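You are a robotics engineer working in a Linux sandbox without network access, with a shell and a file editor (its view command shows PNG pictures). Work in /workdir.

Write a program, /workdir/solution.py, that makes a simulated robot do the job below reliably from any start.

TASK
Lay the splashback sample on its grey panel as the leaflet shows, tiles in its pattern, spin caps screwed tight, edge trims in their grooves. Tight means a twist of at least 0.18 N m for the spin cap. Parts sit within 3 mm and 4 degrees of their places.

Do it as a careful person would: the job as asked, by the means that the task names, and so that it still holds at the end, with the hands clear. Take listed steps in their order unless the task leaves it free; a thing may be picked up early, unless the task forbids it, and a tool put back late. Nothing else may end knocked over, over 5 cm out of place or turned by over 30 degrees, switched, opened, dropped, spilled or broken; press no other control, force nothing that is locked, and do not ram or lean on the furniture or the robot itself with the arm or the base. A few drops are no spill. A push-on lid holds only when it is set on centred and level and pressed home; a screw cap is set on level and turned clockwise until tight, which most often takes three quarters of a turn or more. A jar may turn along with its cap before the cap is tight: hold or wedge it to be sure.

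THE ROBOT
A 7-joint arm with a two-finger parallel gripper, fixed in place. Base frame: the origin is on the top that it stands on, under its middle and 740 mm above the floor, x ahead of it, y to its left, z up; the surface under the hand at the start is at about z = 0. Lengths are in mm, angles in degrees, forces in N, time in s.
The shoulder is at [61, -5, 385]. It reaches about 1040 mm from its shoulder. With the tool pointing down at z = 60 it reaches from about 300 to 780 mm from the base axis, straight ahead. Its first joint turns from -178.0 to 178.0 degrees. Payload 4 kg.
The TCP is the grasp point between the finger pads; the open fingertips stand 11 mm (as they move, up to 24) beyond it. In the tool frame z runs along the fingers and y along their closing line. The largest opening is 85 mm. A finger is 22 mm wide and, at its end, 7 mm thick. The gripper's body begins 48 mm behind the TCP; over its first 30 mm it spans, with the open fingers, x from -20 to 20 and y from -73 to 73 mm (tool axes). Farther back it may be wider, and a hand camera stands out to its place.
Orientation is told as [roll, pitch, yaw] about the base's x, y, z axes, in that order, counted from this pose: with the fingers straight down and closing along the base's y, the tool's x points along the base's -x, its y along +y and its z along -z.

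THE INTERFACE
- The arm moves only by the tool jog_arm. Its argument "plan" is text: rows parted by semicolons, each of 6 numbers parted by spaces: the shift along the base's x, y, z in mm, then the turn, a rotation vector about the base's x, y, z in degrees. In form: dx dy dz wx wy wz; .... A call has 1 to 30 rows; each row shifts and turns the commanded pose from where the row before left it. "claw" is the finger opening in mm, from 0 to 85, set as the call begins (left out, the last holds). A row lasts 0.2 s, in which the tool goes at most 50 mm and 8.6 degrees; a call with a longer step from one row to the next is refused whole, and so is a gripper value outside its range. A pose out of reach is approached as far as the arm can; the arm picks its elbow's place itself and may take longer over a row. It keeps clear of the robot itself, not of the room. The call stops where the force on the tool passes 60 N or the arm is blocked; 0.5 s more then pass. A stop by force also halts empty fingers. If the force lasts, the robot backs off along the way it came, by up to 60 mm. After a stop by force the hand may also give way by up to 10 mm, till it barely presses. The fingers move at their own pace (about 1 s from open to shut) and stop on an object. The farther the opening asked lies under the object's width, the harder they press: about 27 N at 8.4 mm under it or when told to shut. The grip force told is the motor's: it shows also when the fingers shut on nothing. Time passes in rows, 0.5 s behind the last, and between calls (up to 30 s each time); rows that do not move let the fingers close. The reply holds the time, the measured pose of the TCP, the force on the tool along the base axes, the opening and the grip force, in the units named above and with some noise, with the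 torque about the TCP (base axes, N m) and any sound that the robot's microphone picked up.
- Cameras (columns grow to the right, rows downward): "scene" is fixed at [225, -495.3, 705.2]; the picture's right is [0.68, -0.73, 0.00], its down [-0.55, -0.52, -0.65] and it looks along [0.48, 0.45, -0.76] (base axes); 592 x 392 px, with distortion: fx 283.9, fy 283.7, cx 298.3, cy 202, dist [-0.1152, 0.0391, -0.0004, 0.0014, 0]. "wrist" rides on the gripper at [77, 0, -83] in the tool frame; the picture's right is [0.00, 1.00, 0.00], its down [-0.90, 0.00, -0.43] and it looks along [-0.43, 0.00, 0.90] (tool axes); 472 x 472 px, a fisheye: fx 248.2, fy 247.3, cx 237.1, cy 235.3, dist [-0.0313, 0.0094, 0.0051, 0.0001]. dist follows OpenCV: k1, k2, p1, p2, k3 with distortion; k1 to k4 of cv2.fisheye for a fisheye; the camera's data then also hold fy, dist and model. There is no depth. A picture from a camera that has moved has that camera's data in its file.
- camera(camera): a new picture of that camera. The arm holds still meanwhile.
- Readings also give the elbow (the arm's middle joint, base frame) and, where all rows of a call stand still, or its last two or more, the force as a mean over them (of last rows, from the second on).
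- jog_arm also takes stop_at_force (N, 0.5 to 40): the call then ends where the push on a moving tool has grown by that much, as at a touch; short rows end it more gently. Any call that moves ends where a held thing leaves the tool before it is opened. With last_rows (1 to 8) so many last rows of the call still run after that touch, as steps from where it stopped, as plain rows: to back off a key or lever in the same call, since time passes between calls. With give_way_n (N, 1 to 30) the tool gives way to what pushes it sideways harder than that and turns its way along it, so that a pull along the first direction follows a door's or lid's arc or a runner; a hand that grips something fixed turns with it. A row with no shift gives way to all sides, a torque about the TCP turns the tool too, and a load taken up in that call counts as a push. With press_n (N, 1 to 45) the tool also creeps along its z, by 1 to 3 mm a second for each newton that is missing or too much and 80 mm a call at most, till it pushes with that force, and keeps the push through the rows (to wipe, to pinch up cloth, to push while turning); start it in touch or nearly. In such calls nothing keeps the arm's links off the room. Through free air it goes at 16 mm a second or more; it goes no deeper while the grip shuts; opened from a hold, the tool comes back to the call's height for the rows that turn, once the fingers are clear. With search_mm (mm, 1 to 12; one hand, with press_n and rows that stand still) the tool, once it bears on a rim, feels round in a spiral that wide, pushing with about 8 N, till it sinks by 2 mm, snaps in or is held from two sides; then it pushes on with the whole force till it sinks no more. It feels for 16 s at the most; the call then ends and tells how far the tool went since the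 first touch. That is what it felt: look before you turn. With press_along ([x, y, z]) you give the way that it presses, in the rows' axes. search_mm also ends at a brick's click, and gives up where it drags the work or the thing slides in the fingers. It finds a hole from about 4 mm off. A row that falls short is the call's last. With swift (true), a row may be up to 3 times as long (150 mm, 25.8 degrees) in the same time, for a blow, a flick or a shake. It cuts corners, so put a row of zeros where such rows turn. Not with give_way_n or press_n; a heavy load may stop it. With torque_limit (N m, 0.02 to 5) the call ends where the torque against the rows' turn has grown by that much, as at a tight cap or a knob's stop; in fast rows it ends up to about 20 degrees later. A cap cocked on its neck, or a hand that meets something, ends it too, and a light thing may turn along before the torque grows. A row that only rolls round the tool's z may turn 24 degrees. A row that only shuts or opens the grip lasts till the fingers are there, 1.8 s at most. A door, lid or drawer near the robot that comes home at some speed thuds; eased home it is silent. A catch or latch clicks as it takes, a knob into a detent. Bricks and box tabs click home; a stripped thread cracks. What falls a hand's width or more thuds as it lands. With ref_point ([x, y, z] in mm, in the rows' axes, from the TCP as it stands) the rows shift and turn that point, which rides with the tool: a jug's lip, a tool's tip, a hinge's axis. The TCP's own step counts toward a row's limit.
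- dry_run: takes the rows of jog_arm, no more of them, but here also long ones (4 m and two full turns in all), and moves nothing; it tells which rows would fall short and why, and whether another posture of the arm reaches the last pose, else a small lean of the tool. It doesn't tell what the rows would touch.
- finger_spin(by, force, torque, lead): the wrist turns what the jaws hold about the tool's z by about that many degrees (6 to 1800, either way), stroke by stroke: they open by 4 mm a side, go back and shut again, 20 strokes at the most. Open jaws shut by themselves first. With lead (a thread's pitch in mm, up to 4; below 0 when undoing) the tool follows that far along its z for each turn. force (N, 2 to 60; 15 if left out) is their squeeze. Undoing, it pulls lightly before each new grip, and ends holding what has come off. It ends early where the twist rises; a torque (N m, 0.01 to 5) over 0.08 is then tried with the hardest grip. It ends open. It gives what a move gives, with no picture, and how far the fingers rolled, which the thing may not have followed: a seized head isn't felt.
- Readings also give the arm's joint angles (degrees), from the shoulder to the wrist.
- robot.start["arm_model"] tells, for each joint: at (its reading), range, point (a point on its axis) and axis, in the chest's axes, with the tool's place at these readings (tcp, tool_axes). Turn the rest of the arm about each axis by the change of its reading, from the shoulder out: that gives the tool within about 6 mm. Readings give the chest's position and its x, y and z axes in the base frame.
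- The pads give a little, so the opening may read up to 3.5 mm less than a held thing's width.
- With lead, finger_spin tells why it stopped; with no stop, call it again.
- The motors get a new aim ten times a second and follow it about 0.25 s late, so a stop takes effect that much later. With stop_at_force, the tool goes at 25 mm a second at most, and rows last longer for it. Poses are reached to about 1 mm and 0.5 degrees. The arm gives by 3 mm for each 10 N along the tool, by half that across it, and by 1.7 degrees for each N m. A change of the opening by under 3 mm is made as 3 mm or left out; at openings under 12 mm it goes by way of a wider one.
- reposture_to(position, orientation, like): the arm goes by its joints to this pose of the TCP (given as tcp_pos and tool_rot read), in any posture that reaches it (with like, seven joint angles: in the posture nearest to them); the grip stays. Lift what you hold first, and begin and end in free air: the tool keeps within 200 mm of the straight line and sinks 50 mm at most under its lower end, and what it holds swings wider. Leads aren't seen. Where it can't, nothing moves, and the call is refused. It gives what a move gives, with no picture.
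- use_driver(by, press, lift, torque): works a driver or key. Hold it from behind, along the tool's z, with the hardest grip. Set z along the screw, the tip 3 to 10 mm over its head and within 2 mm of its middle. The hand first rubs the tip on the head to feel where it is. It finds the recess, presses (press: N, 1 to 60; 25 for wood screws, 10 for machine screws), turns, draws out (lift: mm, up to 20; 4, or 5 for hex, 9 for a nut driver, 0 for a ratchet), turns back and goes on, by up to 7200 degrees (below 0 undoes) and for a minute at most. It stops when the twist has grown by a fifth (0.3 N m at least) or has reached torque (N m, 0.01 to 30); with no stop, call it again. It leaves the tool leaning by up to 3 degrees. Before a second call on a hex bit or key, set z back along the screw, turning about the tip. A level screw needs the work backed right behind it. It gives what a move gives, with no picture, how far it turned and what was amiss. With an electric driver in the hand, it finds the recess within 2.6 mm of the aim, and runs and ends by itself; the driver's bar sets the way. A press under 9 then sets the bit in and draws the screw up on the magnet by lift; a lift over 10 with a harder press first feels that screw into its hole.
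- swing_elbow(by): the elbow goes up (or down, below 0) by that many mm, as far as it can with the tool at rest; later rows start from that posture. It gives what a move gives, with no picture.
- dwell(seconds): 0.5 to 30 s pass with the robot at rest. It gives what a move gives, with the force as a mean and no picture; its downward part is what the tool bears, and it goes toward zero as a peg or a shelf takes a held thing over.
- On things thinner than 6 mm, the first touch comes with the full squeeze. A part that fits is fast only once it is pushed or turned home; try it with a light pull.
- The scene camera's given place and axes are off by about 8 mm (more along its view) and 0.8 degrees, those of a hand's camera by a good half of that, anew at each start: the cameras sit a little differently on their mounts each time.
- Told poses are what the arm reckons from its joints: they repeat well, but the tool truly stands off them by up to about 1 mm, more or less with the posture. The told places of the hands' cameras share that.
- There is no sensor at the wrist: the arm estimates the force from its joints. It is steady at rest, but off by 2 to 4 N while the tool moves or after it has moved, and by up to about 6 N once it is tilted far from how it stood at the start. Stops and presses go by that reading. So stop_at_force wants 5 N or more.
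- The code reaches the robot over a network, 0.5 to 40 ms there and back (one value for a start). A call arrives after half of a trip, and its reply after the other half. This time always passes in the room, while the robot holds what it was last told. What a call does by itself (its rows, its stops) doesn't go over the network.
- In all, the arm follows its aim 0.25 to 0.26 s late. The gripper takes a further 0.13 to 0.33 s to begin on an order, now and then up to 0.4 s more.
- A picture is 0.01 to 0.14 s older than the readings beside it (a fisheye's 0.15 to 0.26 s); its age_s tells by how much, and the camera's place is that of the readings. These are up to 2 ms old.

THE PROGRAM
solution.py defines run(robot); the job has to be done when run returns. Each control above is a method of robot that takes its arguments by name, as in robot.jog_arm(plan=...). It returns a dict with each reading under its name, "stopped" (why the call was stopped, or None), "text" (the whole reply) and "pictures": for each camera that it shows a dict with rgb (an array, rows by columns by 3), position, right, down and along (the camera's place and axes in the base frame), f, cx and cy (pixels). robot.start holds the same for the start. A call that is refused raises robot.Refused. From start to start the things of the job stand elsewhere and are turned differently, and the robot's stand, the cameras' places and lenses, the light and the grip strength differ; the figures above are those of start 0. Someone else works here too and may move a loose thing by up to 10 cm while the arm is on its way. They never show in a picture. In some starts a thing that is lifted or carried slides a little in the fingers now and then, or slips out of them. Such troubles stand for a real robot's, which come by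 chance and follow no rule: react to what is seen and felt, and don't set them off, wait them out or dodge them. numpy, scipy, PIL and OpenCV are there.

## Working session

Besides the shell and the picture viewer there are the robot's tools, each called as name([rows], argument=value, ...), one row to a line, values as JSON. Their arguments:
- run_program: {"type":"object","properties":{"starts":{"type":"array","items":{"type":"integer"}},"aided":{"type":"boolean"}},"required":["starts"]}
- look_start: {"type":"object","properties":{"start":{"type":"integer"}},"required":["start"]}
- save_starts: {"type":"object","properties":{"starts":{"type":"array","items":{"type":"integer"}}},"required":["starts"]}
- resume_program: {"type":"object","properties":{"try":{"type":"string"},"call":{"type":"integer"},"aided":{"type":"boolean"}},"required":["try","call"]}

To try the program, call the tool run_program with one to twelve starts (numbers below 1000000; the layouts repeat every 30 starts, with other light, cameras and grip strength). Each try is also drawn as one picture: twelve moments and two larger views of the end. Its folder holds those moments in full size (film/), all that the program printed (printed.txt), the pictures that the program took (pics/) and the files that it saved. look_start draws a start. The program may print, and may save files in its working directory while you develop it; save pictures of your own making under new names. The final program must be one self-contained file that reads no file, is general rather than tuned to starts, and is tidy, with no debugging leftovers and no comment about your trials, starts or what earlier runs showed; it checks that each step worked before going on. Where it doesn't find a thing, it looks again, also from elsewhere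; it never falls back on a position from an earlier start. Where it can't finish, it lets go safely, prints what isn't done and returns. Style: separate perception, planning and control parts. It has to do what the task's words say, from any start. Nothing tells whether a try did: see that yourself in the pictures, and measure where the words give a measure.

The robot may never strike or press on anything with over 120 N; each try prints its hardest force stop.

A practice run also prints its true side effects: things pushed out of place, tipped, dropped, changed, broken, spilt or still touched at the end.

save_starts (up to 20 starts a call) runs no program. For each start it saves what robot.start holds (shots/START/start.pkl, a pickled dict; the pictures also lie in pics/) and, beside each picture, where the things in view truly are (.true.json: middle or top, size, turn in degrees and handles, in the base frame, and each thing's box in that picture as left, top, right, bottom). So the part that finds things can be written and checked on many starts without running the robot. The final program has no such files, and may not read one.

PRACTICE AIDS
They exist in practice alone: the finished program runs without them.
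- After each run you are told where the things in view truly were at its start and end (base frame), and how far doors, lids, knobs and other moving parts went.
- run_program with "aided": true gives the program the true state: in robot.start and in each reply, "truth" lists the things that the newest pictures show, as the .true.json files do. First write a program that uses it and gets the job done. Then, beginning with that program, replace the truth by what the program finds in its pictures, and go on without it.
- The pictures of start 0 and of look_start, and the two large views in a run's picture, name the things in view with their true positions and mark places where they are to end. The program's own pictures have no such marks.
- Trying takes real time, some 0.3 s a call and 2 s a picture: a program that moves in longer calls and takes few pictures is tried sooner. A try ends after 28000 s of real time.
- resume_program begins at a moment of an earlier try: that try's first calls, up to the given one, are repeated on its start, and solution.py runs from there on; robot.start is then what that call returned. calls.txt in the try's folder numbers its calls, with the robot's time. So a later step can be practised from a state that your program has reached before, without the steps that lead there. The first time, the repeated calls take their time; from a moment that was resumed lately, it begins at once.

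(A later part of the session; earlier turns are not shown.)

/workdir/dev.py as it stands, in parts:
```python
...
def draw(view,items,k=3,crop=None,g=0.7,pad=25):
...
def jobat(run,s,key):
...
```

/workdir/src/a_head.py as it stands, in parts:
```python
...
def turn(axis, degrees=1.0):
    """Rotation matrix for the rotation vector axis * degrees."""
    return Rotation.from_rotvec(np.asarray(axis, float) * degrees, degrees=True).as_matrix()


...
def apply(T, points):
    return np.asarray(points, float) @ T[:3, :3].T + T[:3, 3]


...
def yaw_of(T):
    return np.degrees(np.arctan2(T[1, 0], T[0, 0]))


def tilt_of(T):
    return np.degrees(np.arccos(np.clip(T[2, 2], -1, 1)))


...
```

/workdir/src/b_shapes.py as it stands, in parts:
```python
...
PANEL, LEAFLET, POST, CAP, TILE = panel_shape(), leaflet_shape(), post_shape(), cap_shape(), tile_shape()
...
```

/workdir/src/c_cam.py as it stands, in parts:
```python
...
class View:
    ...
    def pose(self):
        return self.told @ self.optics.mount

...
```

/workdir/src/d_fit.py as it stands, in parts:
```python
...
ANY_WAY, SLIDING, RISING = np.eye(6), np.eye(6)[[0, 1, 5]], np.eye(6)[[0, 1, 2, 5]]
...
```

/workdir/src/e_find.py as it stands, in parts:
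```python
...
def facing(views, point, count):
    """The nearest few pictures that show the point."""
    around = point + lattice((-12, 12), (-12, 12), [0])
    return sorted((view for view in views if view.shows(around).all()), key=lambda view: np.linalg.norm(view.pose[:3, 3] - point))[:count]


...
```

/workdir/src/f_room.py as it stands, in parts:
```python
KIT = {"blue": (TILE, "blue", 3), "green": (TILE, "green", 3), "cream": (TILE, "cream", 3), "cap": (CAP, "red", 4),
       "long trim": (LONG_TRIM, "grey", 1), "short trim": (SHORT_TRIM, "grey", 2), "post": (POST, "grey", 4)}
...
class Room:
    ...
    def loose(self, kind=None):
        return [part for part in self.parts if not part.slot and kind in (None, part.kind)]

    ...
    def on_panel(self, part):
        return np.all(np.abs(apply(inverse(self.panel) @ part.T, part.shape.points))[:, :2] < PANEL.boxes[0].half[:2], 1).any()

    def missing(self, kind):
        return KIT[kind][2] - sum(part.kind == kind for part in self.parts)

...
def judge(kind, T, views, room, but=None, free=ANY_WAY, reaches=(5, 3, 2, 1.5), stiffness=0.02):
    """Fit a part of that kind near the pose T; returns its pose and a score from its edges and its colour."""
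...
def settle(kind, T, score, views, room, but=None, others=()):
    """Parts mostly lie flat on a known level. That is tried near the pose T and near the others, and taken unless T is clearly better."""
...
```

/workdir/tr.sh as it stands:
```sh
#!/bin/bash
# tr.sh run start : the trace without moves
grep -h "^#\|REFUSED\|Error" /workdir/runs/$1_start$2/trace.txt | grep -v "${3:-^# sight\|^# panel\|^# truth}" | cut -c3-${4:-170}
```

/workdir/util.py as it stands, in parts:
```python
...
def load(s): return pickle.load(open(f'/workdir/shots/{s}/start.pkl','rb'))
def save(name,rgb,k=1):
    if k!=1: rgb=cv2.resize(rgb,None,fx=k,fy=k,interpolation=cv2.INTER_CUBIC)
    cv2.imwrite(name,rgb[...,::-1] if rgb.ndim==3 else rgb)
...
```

View /workdir/v/a.png

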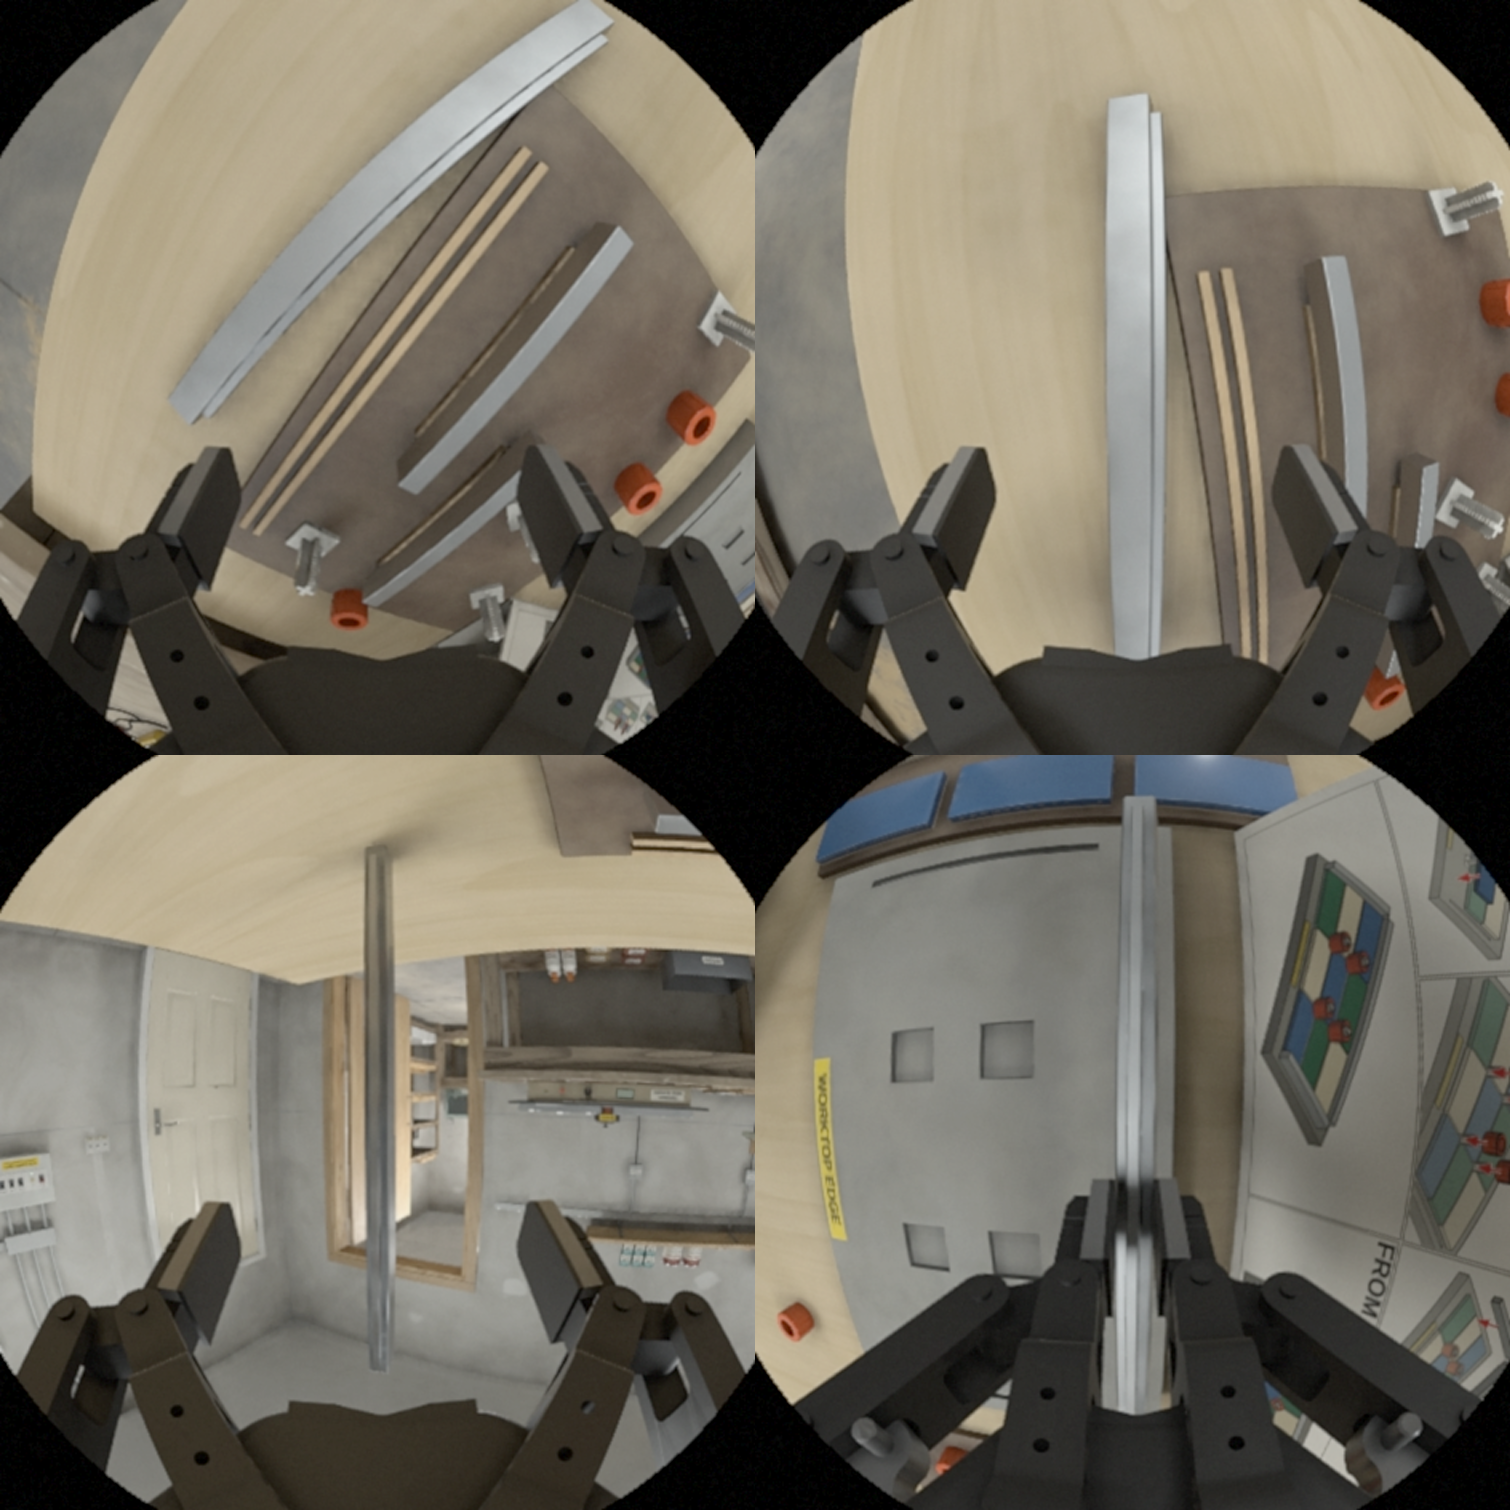

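```bash
cd /workdir && cat > a1.py <<'E'
from dev import *
import gc
F=pose(Z*25,turn(X,180))
for run,s in (('015',27),('015',20),('015',31),('015',5),('015',9),('015',12),('014',26)):
    job=jobat(run,s,None); R=pickle.load(open(f'runs/{run}_start{s}/log.pkl','rb')); key=min(k for k in R['snaps'] if isinstance(k,int)); del R
    job=jobat(run,s,key)
    V=[job.view(i) for i,l in enumerate(job.log[:20]) if l['tag']=='survey']
    for p in job.room.parts:
        if 'trim' in p.kind and tilt_of(p.T)>30:
            seen=facing(V,p.middle,3)
            out=[]
            for T in (p.T,p.T@F):
                T2,sc=judge(p.kind,T,seen,job.room,p); T3,s3=settle(p.kind,T2,sc,seen,job.room,p)
                each=[judge(p.kind,T3,[v],job.room,p,RISING,(2,1.5),5)[1] for v in seen]
                out.append('%.2f %.2f z%.1f %s'%(sc,s3,apply(T3,p.shape.middle)[2],np.array(each)))
            print(s,p.kind,p.middle,'%.0f'%tilt_of(p.T),out)
    del job,V; gc.collect()
E
python3 a1.py
```

```text
27 long trim [ 657.32 -208.69    6.  ] 90 ['0.55 0.55 z6.0 [0.5  0.52 0.46]', '0.05 0.55 z6.0 [0.66 0.69 0.16]']
20 long trim [ 398.94 -311.11    6.  ] 90 ['0.72 0.72 z6.0 [0.66 0.65 0.71]', '0.51 0.51 z6.0 [0.57 0.47 0.53]']
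20 short trim [ 252.15 -186.25   15.  ] 90 ['0.64 0.64 z15.0 [0.58 0.7  0.47]', '0.34 0.34 z15.0 [0.24 0.35 0.4 ]']
31 long trim [ 454.69 -359.5     6.  ] 90 ['0.51 0.69 z6.0 [0.69 0.7  0.68]', '0.50 0.50 z6.0 [0.56 0.54 0.59]']
31 short trim [ 485.37 -250.63   15.  ] 90 ['0.69 0.69 z15.0 [0.7 0.7 0.7]', '0.44 0.44 z13.3 [0.54 0.29 0.58]']
9 long trim [ 813.74 -193.63   18.06] 100 ['0.62 0.62 z18.1 [0.63 0.59]', '0.09 0.09 z18.3 [0.09 0.09]']
12 short trim [ 577.21 -277.68    6.  ] 90 ['0.64 0.64 z6.0 [0.66 0.61 0.63]', '0.46 0.46 z6.8 [0.43 0.41 0.43]']
26 long trim [ 563.74 -311.69    6.  ] 90 ['0.69 0.69 z6.0 [0.65 0.6  0.66]', '0.33 0.34 z6.0 [0.58 0.31 0.43]']
```

```bash
cd /workdir && for s in 2 12; do echo S$s; ./tr.sh 015 $s '^# panel' 150 | awk '/long trim/{f=1} f' | head -75; done
```

```text
S2
===== long trim 1055
plan 4.46 slot 0.00 0.00 12
pick long trim [ 683.17 -141.34   21.5 ] 0.00 0.74 [-0.38 -0.3  -0.    0.   -0.   -0.03] None
sight 0.77 [ 1.91 -0.51  2.7  -0.09 -1.48  0.  ]
sight 0.69 [ 0.57  0.35 -0.1   0.06  0.25  0.05]
sight 0.71 [-0.38 -0.59 -0.13 -0.09  0.3   0.09]
truth None [422.76 216.44  50.47]
sight 0.69 [ 0.    0.13 -0.06  0.02  0.04  0.39]
inserted -4.96 [-1.69  1.51  4.96  2.32  1.33 -0.39] [ 4.3  -0.74 -6.08 -0.67 -2.62 -0.  ]
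sight 0.72 [-0.01  0.26  0.1   0.04 -0.25 -0.08]
truth None [425.13 214.85  47.68]
sight 0.79 [-1.67 -0.   -2.64  0.    1.41 -0.26]
inserted -4.10 [ 3.26 -2.46  4.2  -0.83 -0.77  0.29] [-6.6  -0.4  -1.01  0.05 -0.28 -0.03]
sight 0.77 [-0.21 -0.11  0.14 -0.02 -0.27  0.05]
truth None [421.04 216.32  47.05]
sight 0.76 [ 0.59  0.03 -0.23  0.01  0.46  0.31]
inserted -2.75 [-0.35  0.3   2.75  0.2  -0.61 -0.48] [ 0.84 -0.66 -2.37 -0.57 -0.17  0.18]
RESULT long trim 0.65 [-0.41 -0.22 -0.    0.    0.    0.05] [411.75 206.13  31.5 ] None
===== long trim 1116
===== left trim 1116
plan 2.79 slot 0.00 0.00 12
pick short trim [ 614.63 -139.99   21.5 ] 0.00 0.68 [-0.8  -0.11 -1.   -0.    0.   -0.  ] T[614.0, -140.0, 23.0] y42 t0
sight 0.66 [-1.14  0.09  1.71  0.01 -2.48  0.05]
sight 0.56 [ 2.29 -0.34 -6.32 -0.06  4.78  0.13]
TROUBLE the short trim cannot be put down as it is held
===== left trim 1135
sight 0.58 [-0.46 -0.1  -0.1  -0.01 -0.03  0.26]
sight 0.60 [ 0.07 -0.16 -0.   -0.02  0.04  0.11]
sight 0.54 [ 0.01 -0.11  0.03 -0.02 -0.08 -0.17]
sight 0.55 [-0.07  0.46  0.07  0.07 -0.02  0.01]
put down short trim [113.99 453.84  21.5 ] T[114.0, 455.0, 38.0] y-135 t2
===== left trim 1173
plan 2.97 slot 6.19 0.00 12
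pick short trim [659.22 -39.3   21.5 ] 0.00 0.73 [-2.38  1.79 -1.13  4.52  4.22 -0.03] T[659.0, -39.0, 23.0] y42 t0
sight 0.54 [-0.27 -0.25 -0.06 -0.04 -0.26  0.14]
sight 0.56 [-0.06  0.57  0.01  0.09 -0.22 -0.03]
sight 0.54 [ 0.09 -0.25  0.06 -0.04 -0.18  0.12]
truth T[227.0, 268.0, 51.0] y45 t1 [226.95 268.22  50.54]
sight 0.65 [ 0.02  0.22  0.02  0.04 -0.19 -0.06]
inserted -1.46 [ 0.72  0.54  1.46  0.46  0.38 -0.25] [-0.91 -0.53 -1.47 -0.56  0.25  0.31]
RESULT left trim 0.62 [-0.46 -0.65 -0.    0.    0.    0.36] [237.29 257.4   31.5 ] T[236.0, 258.0, 32.0] y45 t0
===== left trim 1212
===== right trim 1212
plan 4.39 slot 12.08 0.00 12
pick short trim [109.58 459.32  24.15] 17.77 0.40 [ 5.92 -5.21  5.14 -3.29 -4.75 -0.72] T[106.0, 462.0, 15.0] y-134 t90
TROUBLE the fingers did not shut on the short trim
===== right trim 1223
===== right trim 1232
plan 3.70 slot 7.22 0.00 12
TROUBLE the short trim is no longer where it was
===== right trim 1239
===== right trim 1248
plan 26.19 park 20.23 70.00 25.00
pick short trim [106.46 462.15  15.  ] 90.00 0.77 [ 0.2  -0.57 -0.07 -3.09 -3.61 -0.07] T[106.0, 462.0, 15.0] y-134 t90
pick short trim [106.57 462.16  15.  ] 90.00 0.76 [ 0.11  0.   -0.    0.   -0.   -0.02] T[106.0, 462.0, 15.0] y-134 t90
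sight 0.65 [-0.66 -0.41 -0.44  0.01 -0.2   0.09]
 REFUSED reposture_to [473. -52. 230.] [ 62.  58.  35. 142. 110.  44. 156.] it found no way there; nothing moved
sight 0.52 [ 0.29  0.32  0.33 -0.01  0.04  0.15]
sight 0.69 [ 0.24 -0.21 -0.03  0.08  0.11  0.16]
put down short trim [571.24 -43.16  87.  ] T[570.0, -43.0, 108.0] y-175 t90
===== right trim 1286
plan 10.11 slot 70.00 20.00 12
pick short trim [569.84 -45.79  87.  ] 90.00 0.76 [-1.4  -2.62  0.   -0.    0.    0.02] T[571.0, -43.0, 87.0] y117 t90
sight 0.46 [-0.56 -0.32 -3.22 -0.1   1.24  0.12]
TROUBLE the short trim cannot be put down as it is held
===== right trim 1301
sight 0.59 [ 0.1   0.17  0.01 -0.   -0.01  0.13]
sight 0.57 [ 0.14 -0.1   0.   -0.03 -0.01  0.03]
sight 0.62 [-0.11 -0.02  0.07  0.06 -0.09 -0.25]
sight 0.60 [-0.5   0.02 17.78 -0.08  1.77  0.25]
put down short trim [ 410.97 -237.05   12.5 ] T[411.0, -234.0, 27.0] y-75 t2
===== right trim 1328
plan 1.53 slot 0.00 0.00 12
pick short trim [ 412.54 -239.75   12.5 ] 0.00 0.62 [11.12  5.23  0.    0.    0.   -0.11] T[412.0, -240.0, 12.0] y-75 t0
sight 0.66 [ -2.34   0.01 -12.08  -0.01  -8.46   0.19]
S12
===== long trim 1125
plan 4.04 slot 0.00 0.00 12
pick long trim [ 382.34 -369.34   21.5 ] 0.00 0.86 [-1.6  -0.14 -1.   -0.    0.   -0.06] None
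sight 0.62 [ 0.97  0.24 -0.05  0.04  0.06  0.08]
sight 0.68 [-0.04  0.08  0.1   0.01 -0.12 -0.05]
sight 0.72 [ 0.22  0.28  0.11  0.05 -0.26 -0.02]
truth None [413.26  68.12  50.2 ]
sight 0.59 [ 0.45 -0.15 -0.26 -0.02  0.36 -0.45]
inserted -2.56 [ 0.16 -1.32  2.66  0.43  0.08  0.65] [-1.45 -0.61 -2.2   0.12 -0.07 -0.2 ]
RESULT long trim 0.63 [-0.25 -0.2   0.    0.   -0.   -0.16] [399.28  68.81  31.5 ] None
===== long trim 1160
===== left trim 1160
plan 2.59 slot 0.00 0.00 12
pick short trim [ 332.97 -323.6    21.5 ] 0.00 0.81 [-0.6  -0.28 -1.   -0.    0.   -0.07] T[333.0, -324.0, 23.0] y0 t0
sight 0.53 [-0.15  0.2  -0.12  0.03 -0.04 -0.14]
sight 0.53 [-0.57  0.01  0.02  0.    0.23  0.19]
sight 0.70 [-0.53  0.71  2.35  0.12 -0.81  0.02]
truth T[319.0, 246.0, 50.0] y178 t0 [320.02 246.71  48.41]
sight 0.59 [ 0.27 -0.1  -0.17 -0.02 -0.03  0.32]
inserted -2.50 [ 0.19 -0.06  2.5  -0.54  0.23 -0.73] [-0.32  0.38 -2.31  0.57 -0.24  0.41]
RESULT left trim 0.74 [-0.3  -0.09  0.   -0.   -0.    0.18] [318.85 232.63  31.5 ] T[318.0, 233.0, 32.0] y178 t0
===== left trim 1201
===== right trim 1201
plan 27.36 park 20.00 70.00 25.00
pick short trim [ 576.79 -277.97    6.  ] 90.00 0.77 [-0.42 -0.27 -0.   -0.   -0.   -0.11] T[577.0, -278.0, 6.0] y-93 t90
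sight 0.65 [ 0.09  0.61  0.37  0.03 -0.1  -0.17]
sight 0.63 [ 0.05  0.08 -0.31  0.02  0.12 -0.17]
sight 0.55 [ 10.47   0.18 -12.78   0.    -1.5    0.06]
put down short trim [ 474.4  -210.02   87.  ] T[460.0, -211.0, 87.0] y-26 t90
===== right trim 1233
plan 11.36 slot 58.00 32.00 12
pick short trim [ 473.32 -205.92   87.  ] 90.00 0.77 [-1.07  4.1   0.    0.   -0.    0.04] T[474.0, -210.0, 87.0] y-2 t90
sight 0.51 [ 0.16  0.25 -0.04  0.12  0.07 -0.15]
sight 0.70 [-0.56  0.58  8.32 -0.37 -2.5   0.75]
sight 0.70 [-0.52  0.05 -0.02 -0.09 -0.04  0.2 ]
sight 0.72 [ 0.22 -0.3  -0.01 -0.05  0.05 -0.02]
truth T[310.0, -103.0, 53.0] y-2 t7 [ 306.87 -102.02   50.56]
sight 0.63 [-2.24 -0.67  7.    0.43 -1.68 -0.81]
inserted 2.13 [ 1.96 -0.76 -2.13  0.43  0.01  1.11] [-4.07 -0.05 -4.91 -0.32 -1.7  -0.2 ]
sight 0.63 [ 0.12  0.28  0.01 -0.01 -0.01  0.11]
truth T[314.0, -101.0, 55.0] y-1 t2 [ 306.18 -100.44   47.43]
sight 0.77 [-3.33 -0.02 -2.8   0.24 -6.06 -0.31]
inserted -4.44 [-0.5  -1.17  4.44  0.47  0.39  0.37] [ 5.2   0.83 -4.26 -0.48 -6.47  0.04]
sight 0.75 [ 0.11  0.    0.08  0.14 -0.01 -0.21]
truth T[310.0, -102.0, 55.0] y-2 t5 [ 303.61 -101.56   48.31]
sight 0.56 [-0.31 -0.35  0.05  0.19 -0.07 -0.39]
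inserted -2.68 [ 1.83 -0.4   2.68  0.39  0.17  0.99] [-1.48  0.01 -3.   -0.26 -0.26 -0.57]
RESULT right trim 0.68 [ 8.69 -0.25  5.    0.    0.    0.3 ] [316.18 -88.56  36.5 ] T[314.0, -88.0, 34.0] y-2 t2
===== right trim 1299
plan 2.94 slot 10.00 10.00 12
pick short trim [315.44 -88.54  31.5 ] 0.00 0.76 [-0.74  0.02 -5.   -0.    0.   -0.41] T[314.0, -88.0, 34.0] y-2 t2
sight 0.62 [-1.05  0.04 -5.03  0.01  3.09  0.05]
TROUBLE the short trim cannot be put down as it is held
===== right trim 1313
sight 0.62 [ 0.01  0.36 -0.15  0.09  0.03  0.  ]
sight 0.60 [-0.08  0.06 -0.06  0.03  0.01 -0.05]
sight 0.44 [ 0.23 -0.1   0.2  -0.05 -0.06 -0.14]
sight 0.55 [-2.87 -0.01  6.15  0.08 -3.23  0.17]
put down short trim [ 423.45 -209.45   21.5 ] T[423.0, -208.0, 39.0] y-1 t1
===== right trim 1349
plan 3.71 slot 10.00 10.00 12
pick short trim [ 426.56 -220.3    21.5 ] 0.00 0.43 [0. 0. 0. 0. 0. 0.] T[427.0, -209.0, 21.0] y0 t0
TROUBLE the fingers did not shut on the short trim
===== right trim 1360
===== right trim 1369
plan 3.93 slot 9.68 10.00 12
pick short trim [ 431.82 -221.75   21.5 ] 0.00 0.41 [ 4.44  0.31 -6.88  1.26  0.39  0.08] T[427.0, -216.0, 15.0] y0 t90
TROUBLE the fingers did not shut on the short trim
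===== right trim 1380
===== right trim 1389
plan 26.13 park 20.00 70.00 25.00
pick short trim [ 425.76 -216.39   15.  ] 90.00 0.82 [-0.64 -0.65  0.    0.    0.    0.03] T[427.0, -216.0, 15.0] y0 t90
sight 0.71 [-0.71  0.27  2.18  0.2  -0.95  0.08]
TROUBLE the part slipped out of the fingers
===== right trim 1405
```

```bash
cd /workdir && for s in 2 4 5 8 9 12 20 23 29 33; do awk -v s=$s '/^# =====/{k=$3" "$4" "$5; n=0} /^# pick/{n=0} /^# inserted/{n=-100} /^# sight/{n++; l=$0; gsub(/[\[\]]/," ",l); split(l,a," "); if(k!~/trim/ && n>0 && (a[4]^2+a[6]^2>4 || a[8]^2>6)) print s,k,n,a[3],"x",a[4],"z",a[6],"pitch",a[8]} /slipped/{print s,k,"SLIPPED"}' runs/015_start$s/trace.txt; done | head -70
```

```text
2 near left post 1 0.71 x 3.21 z 0.86 pitch 15.11
2 near left post 1 0.45 x -4.48 z 5.57 pitch -12.86
2 near left post 4 0.40 x -0.98 z 2.75 pitch 18.09
2 near right post 1 0.63 x -3.66 z 4.69 pitch 7.67
2 near right post 2 0.67 x 2.74 z -5.25 pitch -15.25
2 near right tile 1 0.74 x -0.84 z 0.05 pitch -3.17
2 near left cap 1 0.60 x -1.61 z 2.09 pitch 1.84
2 near left cap 4 0.59 x -2.34 z 1.95 pitch -0.38
2 near right cap 4 0.63 x -1.84 z 1.62 pitch -1.32
4 middle centre tile SLIPPED
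4 far centre tile SLIPPED
4 far centre tile SLIPPED
4 far right tile SLIPPED
5 far right post 1 0.49 x 0.41 z -4.78 pitch -2.99
5 far right post 1 0.49 x -0.69 z -1.89 pitch -1.27
5 near right post 4 0.57 x -1.65 z 2.58 pitch 0.25
5 near centre tile SLIPPED
12 middle centre tile SLIPPED
12 middle right tile SLIPPED
12 far right tile SLIPPED
12 far right cap 2 0.61 x -1.89 z 2.1 pitch -0.91
12 near left cap 4 0.63 x -1.44 z 1.97 pitch -1.24
12 right trim 1389 SLIPPED
23 near right post SLIPPED
23 middle right tile 2 0.67 x 0.21 z 2.5 pitch 2.73
23 near right cap 1 0.65 x -1.97 z 2.52 pitch -0.
29 far right post 1 0.59 x -2.5 z 2.77 pitch 1.76
29 near left post 1 0.35 x 0.45 z -3.47 pitch -1.84
29 near centre tile 1 0.54 x 1.03 z 0.04 pitch 4.51
29 near right cap 2 0.44 x -10.36 z -0.24 pitch -20.12
29 near right cap 3 0.45 x 13.03 z -7.15 pitch 13.25
29 near right cap 6 0.68 x -5.4 z 7.12 pitch -0.13
33 far left cap 2 0.56 x -1.39 z 1.8 pitch 0.29
33 far left cap 1 0.42 x 0.62 z 11.23 pitch 19.07
33 far left cap 2 0.47 x 5.86 z 1.78 pitch 14.94
33 far left cap 3 0.48 x 0.15 z 0.56 pitch -2.79
33 far left cap 2 0.62 x -2.15 z 2.37 pitch 0.25
33 far left cap 1 0.48 x 1.09 z -2.54 pitch 0.43
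33 far left cap 1 0.34 x 2.94 z -4.48 pitch -0.27
33 far left cap 3 0.57 x 4.45 z 2.38 pitch 14.5
33 far left cap 2 0.53 x -1.7 z 3.09 pitch -1.58
33 far left cap 4 0.48 x 1.61 z -2.73 pitch -1.25
33 far left cap 1 0.45 x 3.18 z 19.01 pitch 32.88
33 far left cap 3 0.36 x 1.9 z -3.72 pitch -1.15
33 far left cap 1 0.45 x -0.86 z 1.7 pitch 8.92
33 far left cap 1 0.57 x -1.74 z 1.09 pitch -2.73
33 far right cap 1 0.40 x 1.46 z -2.8 pitch -1.65
33 far right cap 3 0.46 x 0.61 z 0.74 pitch 2.93
33 far right cap 2 0.50 x -0.66 z 0.06 pitch -2.56
```

```bash
cd /workdir && for s in 4 5; do echo S$s; ./tr.sh 015 $s '^# panel\|^# truth' 150 | grep -B14 -A6 "TROUBLE" | head -120; done
```

```text
S4
===== near left post 165
===== near right post 165
plan 2.83 slot 0.00 0.00 12.50
pick post [682.03 -87.45  30.5 ] 0.00 0.57 [-0.31 -0.03  0.    0.    0.    0.27] T[682.0, -88.0, 31.0] y-30 t0
sight 0.45 [-0.92 -0.05 -0.18 -0.02  0.1   0.02]
sight 0.47 [ 0.27  0.27 -0.02 -0.07  0.17  0.08]
sight 0.45 [ 0.   -0.04  0.   -0.04 -0.02  0.01]
sight 0.50 [-0.17 -0.07 -0.13 -0.02  0.2   0.04]
inserted -0.14 [-0.98  1.11  0.14 -0.69 -0.74 -1.75] [ 0.82 -0.23 -0.01  0.05  1.13  1.71]
RESULT near right post 0.48 [ 0.06  0.39  0.   -0.   -0.    2.35] [360.24 108.23  40.5 ] T[360.0, 108.0, 40.0] y42 t0
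===== near right post 205
===== middle centre tile 205
plan 2.56 slot 0.00 0.00 50
pick blue [186.04 344.67  14.  ] 0.00 0.69 [ 0.02  0.37 -0.   -0.   -0.   -0.15] T[186.0, 344.0, 14.0] y45 t0
TROUBLE the part slipped out of the fingers
===== middle centre tile 217
===== middle centre tile 235
plan 2.07 slot 0.00 0.00 50
pick blue [190.42 339.71  14.  ] 0.00 0.74 [ 0.01 -0.03  0.   -0.   -0.   -0.06] T[190.0, 340.0, 14.0] y45 t0
sight 0.62 [-0.68 -0.11 -0.    0.03  0.37 -0.01]
sight 0.68 [-0.51  0.34  0.14 -0.03  0.33 -0.  ]
--
pick green [ 68.72 461.84  14.  ] 0.00 0.70 [-0.12 -0.37  0.   -0.    0.    0.02] T[69.0, 462.0, 14.0] y45 t0
sight 0.55 [-0.88 -0.21  0.01  0.03  0.33  0.25]
sight 0.68 [-0.31  0.06 -0.3   0.03  0.36 -0.3 ]
sight 0.71 [-0.44  0.   -0.14 -0.    0.11 -0.02]
sight 0.69 [-0.08  0.15  0.09 -0.01  0.28  0.17]
inserted 0.51 [-0.8   0.46 -1.01 -0.31  0.21  0.18] [ 0.75  0.32  0.93  0.35 -0.19 -0.35]
RESULT middle right tile 0.64 [ 1.77  0.45  0.    0.   -0.   -0.3 ] [415.    85.71  29.  ] T[415.0, 85.0, 29.0] y-49 t0
===== middle right tile 341
nudge (array([448.15,  51.01,  26.5 ]), array([-0.65,  0.76,  0.  ]), np.float64(6.904377801650803)) 0.00
RESULT middle right tile 0.64 [ 0.17  0.02  0.    0.    0.   -0.13] [413.97  86.35  29.  ] T[414.0, 86.0, 29.0] y-49 t0
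nudge None None
===== far centre tile 356
plan 7.24 slot 0.00 0.00 50
pick green [  8.06 371.62  14.  ] 0.00 0.76 [ 0.3   0.07  0.   -0.   -0.    0.01] T[8.0, 371.0, 14.0] y-33 t0
TROUBLE the part slipped out of the fingers
===== far centre tile 369
===== far centre tile 378
plan 6.31 slot 0.00 0.00 50
pick green [  8.04 371.73  14.  ] 0.00 0.81 [-0.08 -0.11  0.   -0.   -0.    0.05] T[8.0, 371.0, 14.0] y-33 t0
sight 0.56 [-0.1   0.25 -0.2   0.01 -0.11  0.1 ]
TROUBLE the part slipped out of the fingers
===== far centre tile 394
===== far centre tile 412
plan 7.85 slot 9.50 0.00 50
pick green [140.55 589.99  13.49] 8.83 0.73 [ 1.56 -5.43  3.49  1.49 -0.42  0.09] T[141.0, 590.0, 13.0] y71 t10
sight 0.57 [-0.01 -0.    0.3  -0.1  -0.33 -0.19]
sight 0.68 [-0.4   0.26  0.19 -0.04 -0.3   0.04]
--
sight 0.66 [-0.98  0.43  0.11 -0.08  0.57 -0.43]
sight 0.52 [ 0.2  -0.34  0.02 -0.05  0.21 -0.09]
sight 0.57 [-0.14 -0.15  0.04 -0.08  0.12  0.09]
sight 0.66 [-0.05  0.04  1.06  0.08 -1.42  0.25]
inserted -0.43 [ 0.03 -0.2   0.23 -0.03 -0.28  0.25] [-0.2   0.05  4.84 -0.28 -1.22 -0.49]
RESULT far left tile 0.71 [-0.95  0.02  0.    0.    0.   -0.8 ] [318.89 279.43  29.  ] T[319.0, 280.0, 29.0] y-50 t0
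===== far left tile 501
nudge (array([281.15, 311.27,  26.5 ]), array([ 0.65, -0.76,  0.  ]), np.float64(6.294458555292522)) 0.00
RESULT far left tile 0.59 [ 1.3   0.34  0.    0.    0.   -0.54] [320.27 278.01  29.  ] T[320.0, 278.0, 29.0] y-50 t0
nudge None None
===== far right tile 513
plan 4.56 slot 0.00 0.00 50
pick cream [207.36 483.14  14.  ] 0.00 0.72 [ 0.06 -0.07 -0.    0.   -0.    0.01] T[207.0, 483.0, 14.0] y45 t0
sight 0.63 [-0.22  0.21 -0.61 -0.04 -0.1  -0.04]
TROUBLE the part slipped out of the fingers
===== far right tile 529
===== far right tile 549
dragged cream [-19.38  15.79   0.  ] [-38.23 268.14  10.64]
after drag [(array([-36.8, 267.7,  10.2]), 'T[-37.0, 267.0, 10.0] y-129 t5')]
===== far right tile 581
plan 10.53 slot 14.97 20.00 50
pick cream [-36.87 267.75   9.75] 5.30 0.88 [-0.02  0.1  -0.4   0.06 -0.34 -0.11] T[-37.0, 267.0, 10.0] y-129 t5
sight 0.58 [0.27 0.19 0.12 0.06 0.11 0.06]
sight 0.74 [ 0.28  0.05  0.06  0.05  0.03 -0.18]
sight 0.74 [ 0.25 -0.36  0.25 -0.03 -0.06  0.04]
sight 0.77 [-0.16  0.44  0.04  0.02 -0.13  0.01]
inserted 0.24 [-0.04 -0.6  -0.64  0.22  0.24  0.04] [-0.13  0.89  6.2   0.02 -0.45 -0.04]
RESULT far right tile 0.89 [ 0.71  0.35  0.    0.    0.   -0.08] [455.8  121.13  29.  ] T[456.0, 121.0, 29.0] y131 t0
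===== far right tile 619
nudge None None
===== near centre tile 619
 REFUSED reposture_to [106. 267. 177.] [ 80.  21.  -0. 137.  -0.  22. 100.] it found no way there; nothing moved
TROUBLE no tile was found that can be taken
===== near centre tile 745
===== near centre tile 754
TROUBLE no tile was found that can be taken
===== near centre tile 871
===== near centre tile 880
 REFUSED reposture_to [106. 267. 177.] [ 80.  21.  -0. 137.  -0.  22. 100.] it found no way there; nothing moved
TROUBLE no tile was found that can be taken
===== near centre tile 998
===== near centre tile 1007
 REFUSED reposture_to [106. 267. 177.] [ 80.  21.  -0. 137.  -0.  22. 100.] it found no way there; nothing moved
TROUBLE no tile was found that can be taken
===== near centre tile 1124
===== near centre tile 1133
 REFUSED reposture_to [106. 267. 177.] [ 80.  21.  -0. 137.  -0.  22. 100.] it found no way there; nothing moved
TROUBLE no tile was found that can be taken
===== near centre tile 1249
===== near centre tile 1258
TROUBLE no tile was found that can be taken
===== near centre tile 1375
===== near centre tile 1384
 REFUSED reposture_to [106. 267. 177.] [ 80.  21.  -0. 137.  -0.  22. 100.] it found no way there; nothing moved
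TROUBLE no tile was found that can be taken
===== near centre tile 1502
===== near centre tile 1511
TROUBLE no tile was found that can be taken
===== near centre tile 1628
===== near centre tile 1637
 REFUSED reposture_to [106. 267. 177.] [ 80.  21.  -0. 137.  -0.  22. 100.] it found no way there; nothing moved
TROUBLE no tile was found that can be taken
===== near centre tile 1755
===== near centre tile 1764
TROUBLE no tile was found that can be taken
===== near centre tile 1881
GIVING UP too many tries
S5
sight 0.50 [-0.62  0.09  0.07 -0.01 -0.27  0.01]
inserted 4.03 [-1.21 -1.76 -4.03  0.81 -0.73 -1.32] [-0.73  0.33  3.89 -0.93 -1.    1.31]
sight 0.46 [ 0.23 -0.29  0.12 -0.01 -0.18  0.03]
sight 0.49 [-0.35 -0.1   0.04  0.07 -0.17  0.05]
inserted 3.74 [-0.94 -0.84 -3.74  0.28 -0.49  0.5 ] [-0.45  0.32  3.66 -0.67 -0.34 -0.54]
sight 0.40 [-0.22  0.03  0.09  0.08 -0.26  0.05]
sight 0.43 [ 0.02  0.04  0.08  0.05 -0.12 -0.06]
inserted 3.58 [-0.18 -0.15 -3.58 -0.94 -0.07  0.34] [-0.78  0.21  3.55 -0.17  0.9  -0.28]
sight 0.43 [-0.09 -0.09  0.14  0.06 -0.33 -0.02]
sight 0.45 [-0.27  0.03  0.03  0.02 -0.12  0.02]
inserted 3.19 [ 1.02 -1.63 -3.19  0.34  1.18  0.72] [-1.17 -0.33  3.16  1.07 -0.42 -0.74]
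sight 0.46 [ 0.2   0.24  0.11 -0.   -0.2  -0.01]
sight 0.44 [-0.61 -0.24  0.04  0.07 -0.21  0.01]
inserted 2.85 [-1.51 -0.45 -2.85  0.07 -0.69 -0.04] [-0.13  0.44  2.75 -0.88 -0.17  0.04]
TROUBLE the far right post does not go in
===== far right post 176
sight 0.46 [ 0.02  0.2   0.09  0.02 -0.19 -0.03]
sight 0.47 [-0.02  0.01  0.04 -0.04 -0.09 -0.04]
sight 0.54 [-0.03  0.17  0.05  0.05 -0.15  0.11]
sight 0.46 [-0.27 -0.   -0.01 -0.03 -0.05  0.02]
put down post [124.91 467.13  21.5 ] T[125.0, 467.0, 39.0] y0 t1
--
===== middle right tile 409
plan 3.05 slot 0.00 0.00 50
pick green [316.42 591.17  14.  ] 0.00 0.75 [ 0.17 -0.27  0.   -0.   -0.   -0.08] T[316.0, 591.0, 14.0] y-78 t0
sight 0.57 [-0.57  0.15 -0.44  0.05 -0.18  0.09]
sight 0.60 [-0.37 -0.53  0.11  0.03  0.12 -0.28]
sight 0.66 [ 0.13  0.45 -0.   -0.04  0.05 -0.06]
sight 0.58 [ 0.02 -0.15  0.21 -0.02 -0.34 -0.06]
inserted 0.49 [-0.5   0.65 -0.39 -0.19 -0.04  0.23] [ 0.55  0.32  0.18 -0.01 -0.15 -0.17]
RESULT middle right tile 0.67 [-0.36  0.13  0.    0.    0.   -0.22] [367.38  71.32  29.  ] T[368.0, 71.0, 29.0] y-90 t0
===== middle right tile 449
nudge None None
===== far centre tile 449
plan 6.36 slot 0.00 0.00 50
pick green [109.85 575.63   5.  ] 0.00 0.71 [ 0.59 -0.39  0.    0.   -0.   -0.1 ] T[110.0, 576.0, 5.0] y-59 t0
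TROUBLE the fingers did not shut on the tile
===== far centre tile 463
===== far centre tile 472
plan 5.89 slot 0.00 0.00 50
pick green [134.63 671.53   5.  ] 0.00 0.72 [ 0.11  0.32 -0.   -0.    0.    0.01] T[134.0, 671.0, 5.0] y-57 t0
sight 0.57 [-0.18 -0.2   0.28 -0.02  0.45 -0.08]
sight 0.64 [-0.3   0.4   0.29  0.02  0.02 -0.07]
--
sight 0.62 [-0.29 -0.39 -0.29 -0.01  0.04 -0.05]
sight 0.67 [-0.37 -0.02  0.4   0.06  0.13  0.01]
sight 0.68 [-0.08  0.51  0.21  0.06 -0.04  0.03]
sight 0.68 [-0.13  0.18  0.05  0.04 -0.13 -0.01]
inserted -0.73 [-0.7   0.22  0.33  0.02  0.2  -0.37] [0.11 0.6  5.38 0.24 0.1  0.38]
RESULT far right tile 0.67 [ 0.31  0.76  0.   -0.   -0.   -0.32] [421.87  72.04  29.  ] T[422.0, 72.0, 29.0] y-90 t0
===== far right tile 593
nudge (array([445.65,  85.09,  26.5 ]), array([-1.  , -0.01,  0.  ]), np.float64(6.037828516379815)) 0.00
RESULT far right tile 0.62 [ 0.2  -1.13  0.    0.    0.    0.12] [419.78  71.95  29.  ] T[420.0, 72.0, 29.0] y-89 t0
nudge None None
===== near centre tile 605
plan 6.01 slot 0.00 0.00 50
pick cream [496.55 499.64  14.  ] 0.00 0.80 [ 0.27  0.18  0.   -0.    0.   -0.02] T[497.0, 500.0, 14.0] y1 t0
sight 0.63 [-0.33 -0.34 -0.38 -0.06  0.13  0.07]
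TROUBLE the part slipped out of the fingers
===== near centre tile 623
===== near centre tile 641
TROUBLE no tile was found that can be taken
===== near centre tile 778
===== near centre tile 787
TROUBLE no tile was found that can be taken
===== near centre tile 903
===== near centre tile 912
TROUBLE no tile was found that can be taken
===== near centre tile 1027
===== near centre tile 1036
TROUBLE no tile was found that can be taken
===== near centre tile 1153
===== near centre tile 1162
TROUBLE no tile was found that can be taken
===== near centre tile 1279
===== near centre tile 1288
TROUBLE no tile was found that can be taken
===== near centre tile 1405
===== near centre tile 1414
TROUBLE no tile was found that can be taken
===== near centre tile 1531
===== near centre tile 1540
TROUBLE no tile was found that can be taken
===== near centre tile 1657
===== near centre tile 1666
TROUBLE no tile was found that can be taken
===== near centre tile 1783
GIVING UP too many tries
```

```bash
cd /workdir && for s in 4 5 12 23; do echo S$s; grep -B4 "slipped" runs/015_start$s/trace.txt | grep -v "^   pic\|^# sight" | cut -c1-150; done; sed -n 1,5p runs/015_start4/calls.txt | cut -c1-300
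```

```text
S4
   213 jog_ 343.1 [186.0, 344.5, 85.1] [-0.1, 0.0, -134.9] F [-0.2, -1.0, -1.0] M 0.08 g 72.0 0.1  {'claw': 72.0}   
   214 jog_ 343.8 [186.0, 344.5, 85.0] [-0.1, 0.0, -134.9] F [-0.1, -0.9, -0.8] M 0.07 g 72.0 0.0    
   215 jog_ 346.3 [186.1, 344.3, 34.4] [0.0, -0.1, -134.9] F [0.8, -1.9, -0.3] M 0.14 g 72.0 0.1  {'stop_at_force': 9.0}  
   216 jog_ 348.3 [186.1, 344.1, 34.7] [-0.1, -0.1, -134.9] F [0.7, -2.1, -0.7] M 0.13 g 50.0 40.3  {'claw': 0.0}   
# TROUBLE the part slipped out of the fingers
--
   365 jog_ 582.7 [7.9, 371.5, 85.0] [-0.2, -0.2, -32.9] F [0.0, 0.0, -1.8] M -0.06 g 72.0 0.0  {'claw': 72.0}   
   366 jog_ 583.4 [7.9, 371.5, 85.0] [-0.2, -0.2, -32.9] F [0.0, 0.2, -1.7] M -0.04 g 72.0 0.0    
   367 jog_ 585.9 [7.9, 371.3, 34.3] [-0.2, -0.2, -32.9] F [1.5, -0.5, 1.1] M 0.03 g 72.0 0.0  {'stop_at_force': 9.0}  
   368 jog_ 587.9 [7.9, 371.4, 34.6] [-0.2, -0.2, -32.9] F [0.1, 0.0, 0.7] M 0.02 g 50.0 39.8  {'claw': 0.0}   
# TROUBLE the part slipped out of the fingers
--
   390 jog_ 623.8 [7.7, 372.0, 89.8] [-0.1, -0.2, -32.8] F [-1.0, -0.1, -0.6] M 0.07 g 50.0 39.5    
   393 repo 626.5 [8.5, 372.0, 160.2] [-0.1, -0.1, -32.7] F [0.5, -1.5, -1.8] M 0.09 g 50.0 39.4 [66, 42, -46, 118, 46, 41, 5]   
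# TROUBLE the part slipped out of the fingers
--
   525 jog_ 827.7 [207.1, 483.1, 89.6] [0.1, -0.1, -135.2] F [-0.6, -0.5, -2.2] M -0.01 g 50.0 39.8    
   528 repo 830.5 [206.3, 482.7, 230.4] [0.0, -0.1, -135.2] F [-1.1, -0.5, -3.4] M 0.05 g 50.0 40.0 [73, 36, 0, 89, 0, 54, -28]   
# TROUBLE the part slipped out of the fingers
S5
   621 repo 1019.6 [496.7, 499.9, 160.4] [0.2, -0.2, -179.1] F [-1.2, 0.0, -1.6] M 0.14 g 50.0 32.5 [49, 62, 0, 49, 0, 69, -48]   
   622 repo 1022.2 [445.4, 344.8, 155.7] [0.0, 0.0, 135.9] F [-0.1, 0.9, -1.0] M 0.13 g 50.0 31.9 [42, 44, 1, 90, -1, 45, -85]   
# TROUBLE the part slipped out of the fingers
S12
   260 jog_ 448.2 [372.0, 319.2, 90.0] [0.1, -0.1, -178.1] F [0.3, 0.9, -0.7] M -0.04 g 50.0 21.8    
   263 repo 450.8 [371.6, 320.2, 160.2] [0.0, -0.1, -178.1] F [0.2, 0.8, -0.5] M -0.1 g 50.0 22.0 [46, 37, 0, 105, 0, 38, -44]   
# TROUBLE the part slipped out of the fingers
--
   383 repo 637.3 [366.8, 486.1, 160.6] [0.2, 0.0, -178.4] F [0.6, -0.8, -0.7] M 0.01 g 50.0 22.2 [58, 50, 0, 76, 0, 54, -56]   
   384 repo 640.3 [430.8, 147.3, 139.1] [0.8, -6.9, -142.1] F [-0.1, 0.7, -0.2] M -0.09 g 50.0 21.6 [5, 43, -27, 108, 30, 44, -12]   
# TROUBLE the part slipped out of the fingers
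--
   525 jog_ 850.6 [369.4, 402.6, 34.5] [-0.1, 0.0, 1.8] F [-1.3, 1.2, 3.1] M 0.02 g 50.0 21.7  {'claw': 0.0}   
   526 jog_ 852.8 [370.4, 402.6, 90.1] [-0.1, 0.0, 1.8] F [-0.9, 0.8, -0.5] M 0.01 g 50.0 21.8    
# TROUBLE the part slipped out of the fingers
--
   1401 jog_ 2534.3 [433.7, -216.3, 92.3] [0.1, -19.9, 179.6] F [-2.6, 0.1, 1.5] M -0.02 g 24.8 21.6    
   1404 repo 2537.2 [433.3, -215.9, 230.3] [0.0, -19.9, 179.6] F [-0.5, 1.2, 0.7] M 0.05 g 24.8 21.8 [-25, 40, 0, 86, 9, 72, 20]   
# TROUBLE the part slipped out of the fingers
S23
   181 jog_ 322.8 [49.6, -175.6, 110.5] [0.1, -20.0, 79.1] F [-1.8, -0.4, 0.1] M -0.1 g 14.8 32.9    
   184 repo 326.4 [188.6, -172.3, 101.4] [0.3, -19.8, 105.4] F [-1.7, -1.2, 1.1] M -0.07 g 14.8 32.7 [-60, 41, 1, 132, -11, 27, -4]   
# TROUBLE the part slipped out of the fingers
1 1.2 s jog_arm
2 4.3 s reposture_to
3 5.3 s dwell
4 5.3 s camera
5 8.0 s reposture_to
```

```bash
cd /workdir && cat > a1.py <<'E'
from dev import *
ims=[]
for s,key in ((4,745),(5,778)):
    job=jobat('015',s,key); r=job.room
    print(s,r.panel[:3,3],yaw_of(r.panel),{k:r.missing(k) for k in KIT if r.missing(k)})
    for p in r.loose():
        if p.shape is TILE: print('  ',p.kind,p.middle,'%.0f'%tilt_of(p.T),'%.2f'%p.score,r.on_panel(p))
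    idx=[i for i,l in enumerate(job.log) if l['call']<=key]
    tr={}
    for i in idx[-30:]:
        for t in job.log[i]['truth']:
            if 'tile' in t['name']: tr[(t['name'][:5],tuple(t['centre']))]=(t['yaw'],t['tilt'])
    print(tr)
    c={4:(535,549),5:(630,641)}[s]
    for i in [i for i,l in enumerate(job.log) if c[0]<=l['call']<=c[1]][-2:]:
        v=job.view(i); ims.append(draw(v,[(p.shape,p.T) for p in r.loose() if p.shape is TILE],k=2)[::1,::1]); print(i)
    del job
save('v/a.png',cv2.resize(np.vstack([np.hstack(ims[:2]),np.hstack(ims[2:])]),None,fx=0.8,fy=0.8,interpolation=cv2.INTER_AREA))
E
python3 a1.py
```

```text
4 [346.32 165.08  24.  ] -49.30365620182264 {'green': 1, 'cream': 1}
   blue [106.31 264.76  14.  ] 0 0.67 False
{('green', (225.0, 255.0, 38.0)): (-167.0, 171), ('cream', (456.0, 121.0, 29.0)): (131.0, 0), ('blue ', (106.0, 264.0, 14.0)): (45.0, 0), ('cream', (279.0, 244.0, 29.0)): (-49.0, 0), ('blue ', (347.0, 165.0, 29.0)): (-49.0, 0), ('green', (414.0, 86.0, 29.0)): (-49.0, 0), ('blue ', (320.0, 278.0, 29.0)): (-50.0, 0), ('green', (388.0, 200.0, 29.0)): (-49.0, 0), ('cream', (349.0, 364.0, 22.0)): (-46.0, 129)}
120
121
5 [366.07 175.03  24.  ] -89.23107101155152 {'cream': 1}
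   blue [497.5  416.17  14.  ] 0 0.66 False
   green [495.68 582.47  14.  ] 0 0.81 False
{('green', (420.0, 175.0, 29.0)): (-90.0, 0), ('cream', (364.0, 278.0, 29.0)): (-89.0, 0), ('blue ', (419.0, 279.0, 29.0)): (-89.0, 0), ('cream', (420.0, 72.0, 29.0)): (-89.0, 0), ('blue ', (366.0, 174.0, 29.0)): (-89.0, 0), ('green', (367.0, 71.0, 29.0)): (-89.0, 0), ('blue ', (498.0, 417.0, 14.0)): (1.0, 0), ('green', (496.0, 583.0, 14.0)): (1.0, 0), ('cream', (363.0, 225.0, 53.0)): (-95.0, 38)}
138
139
```

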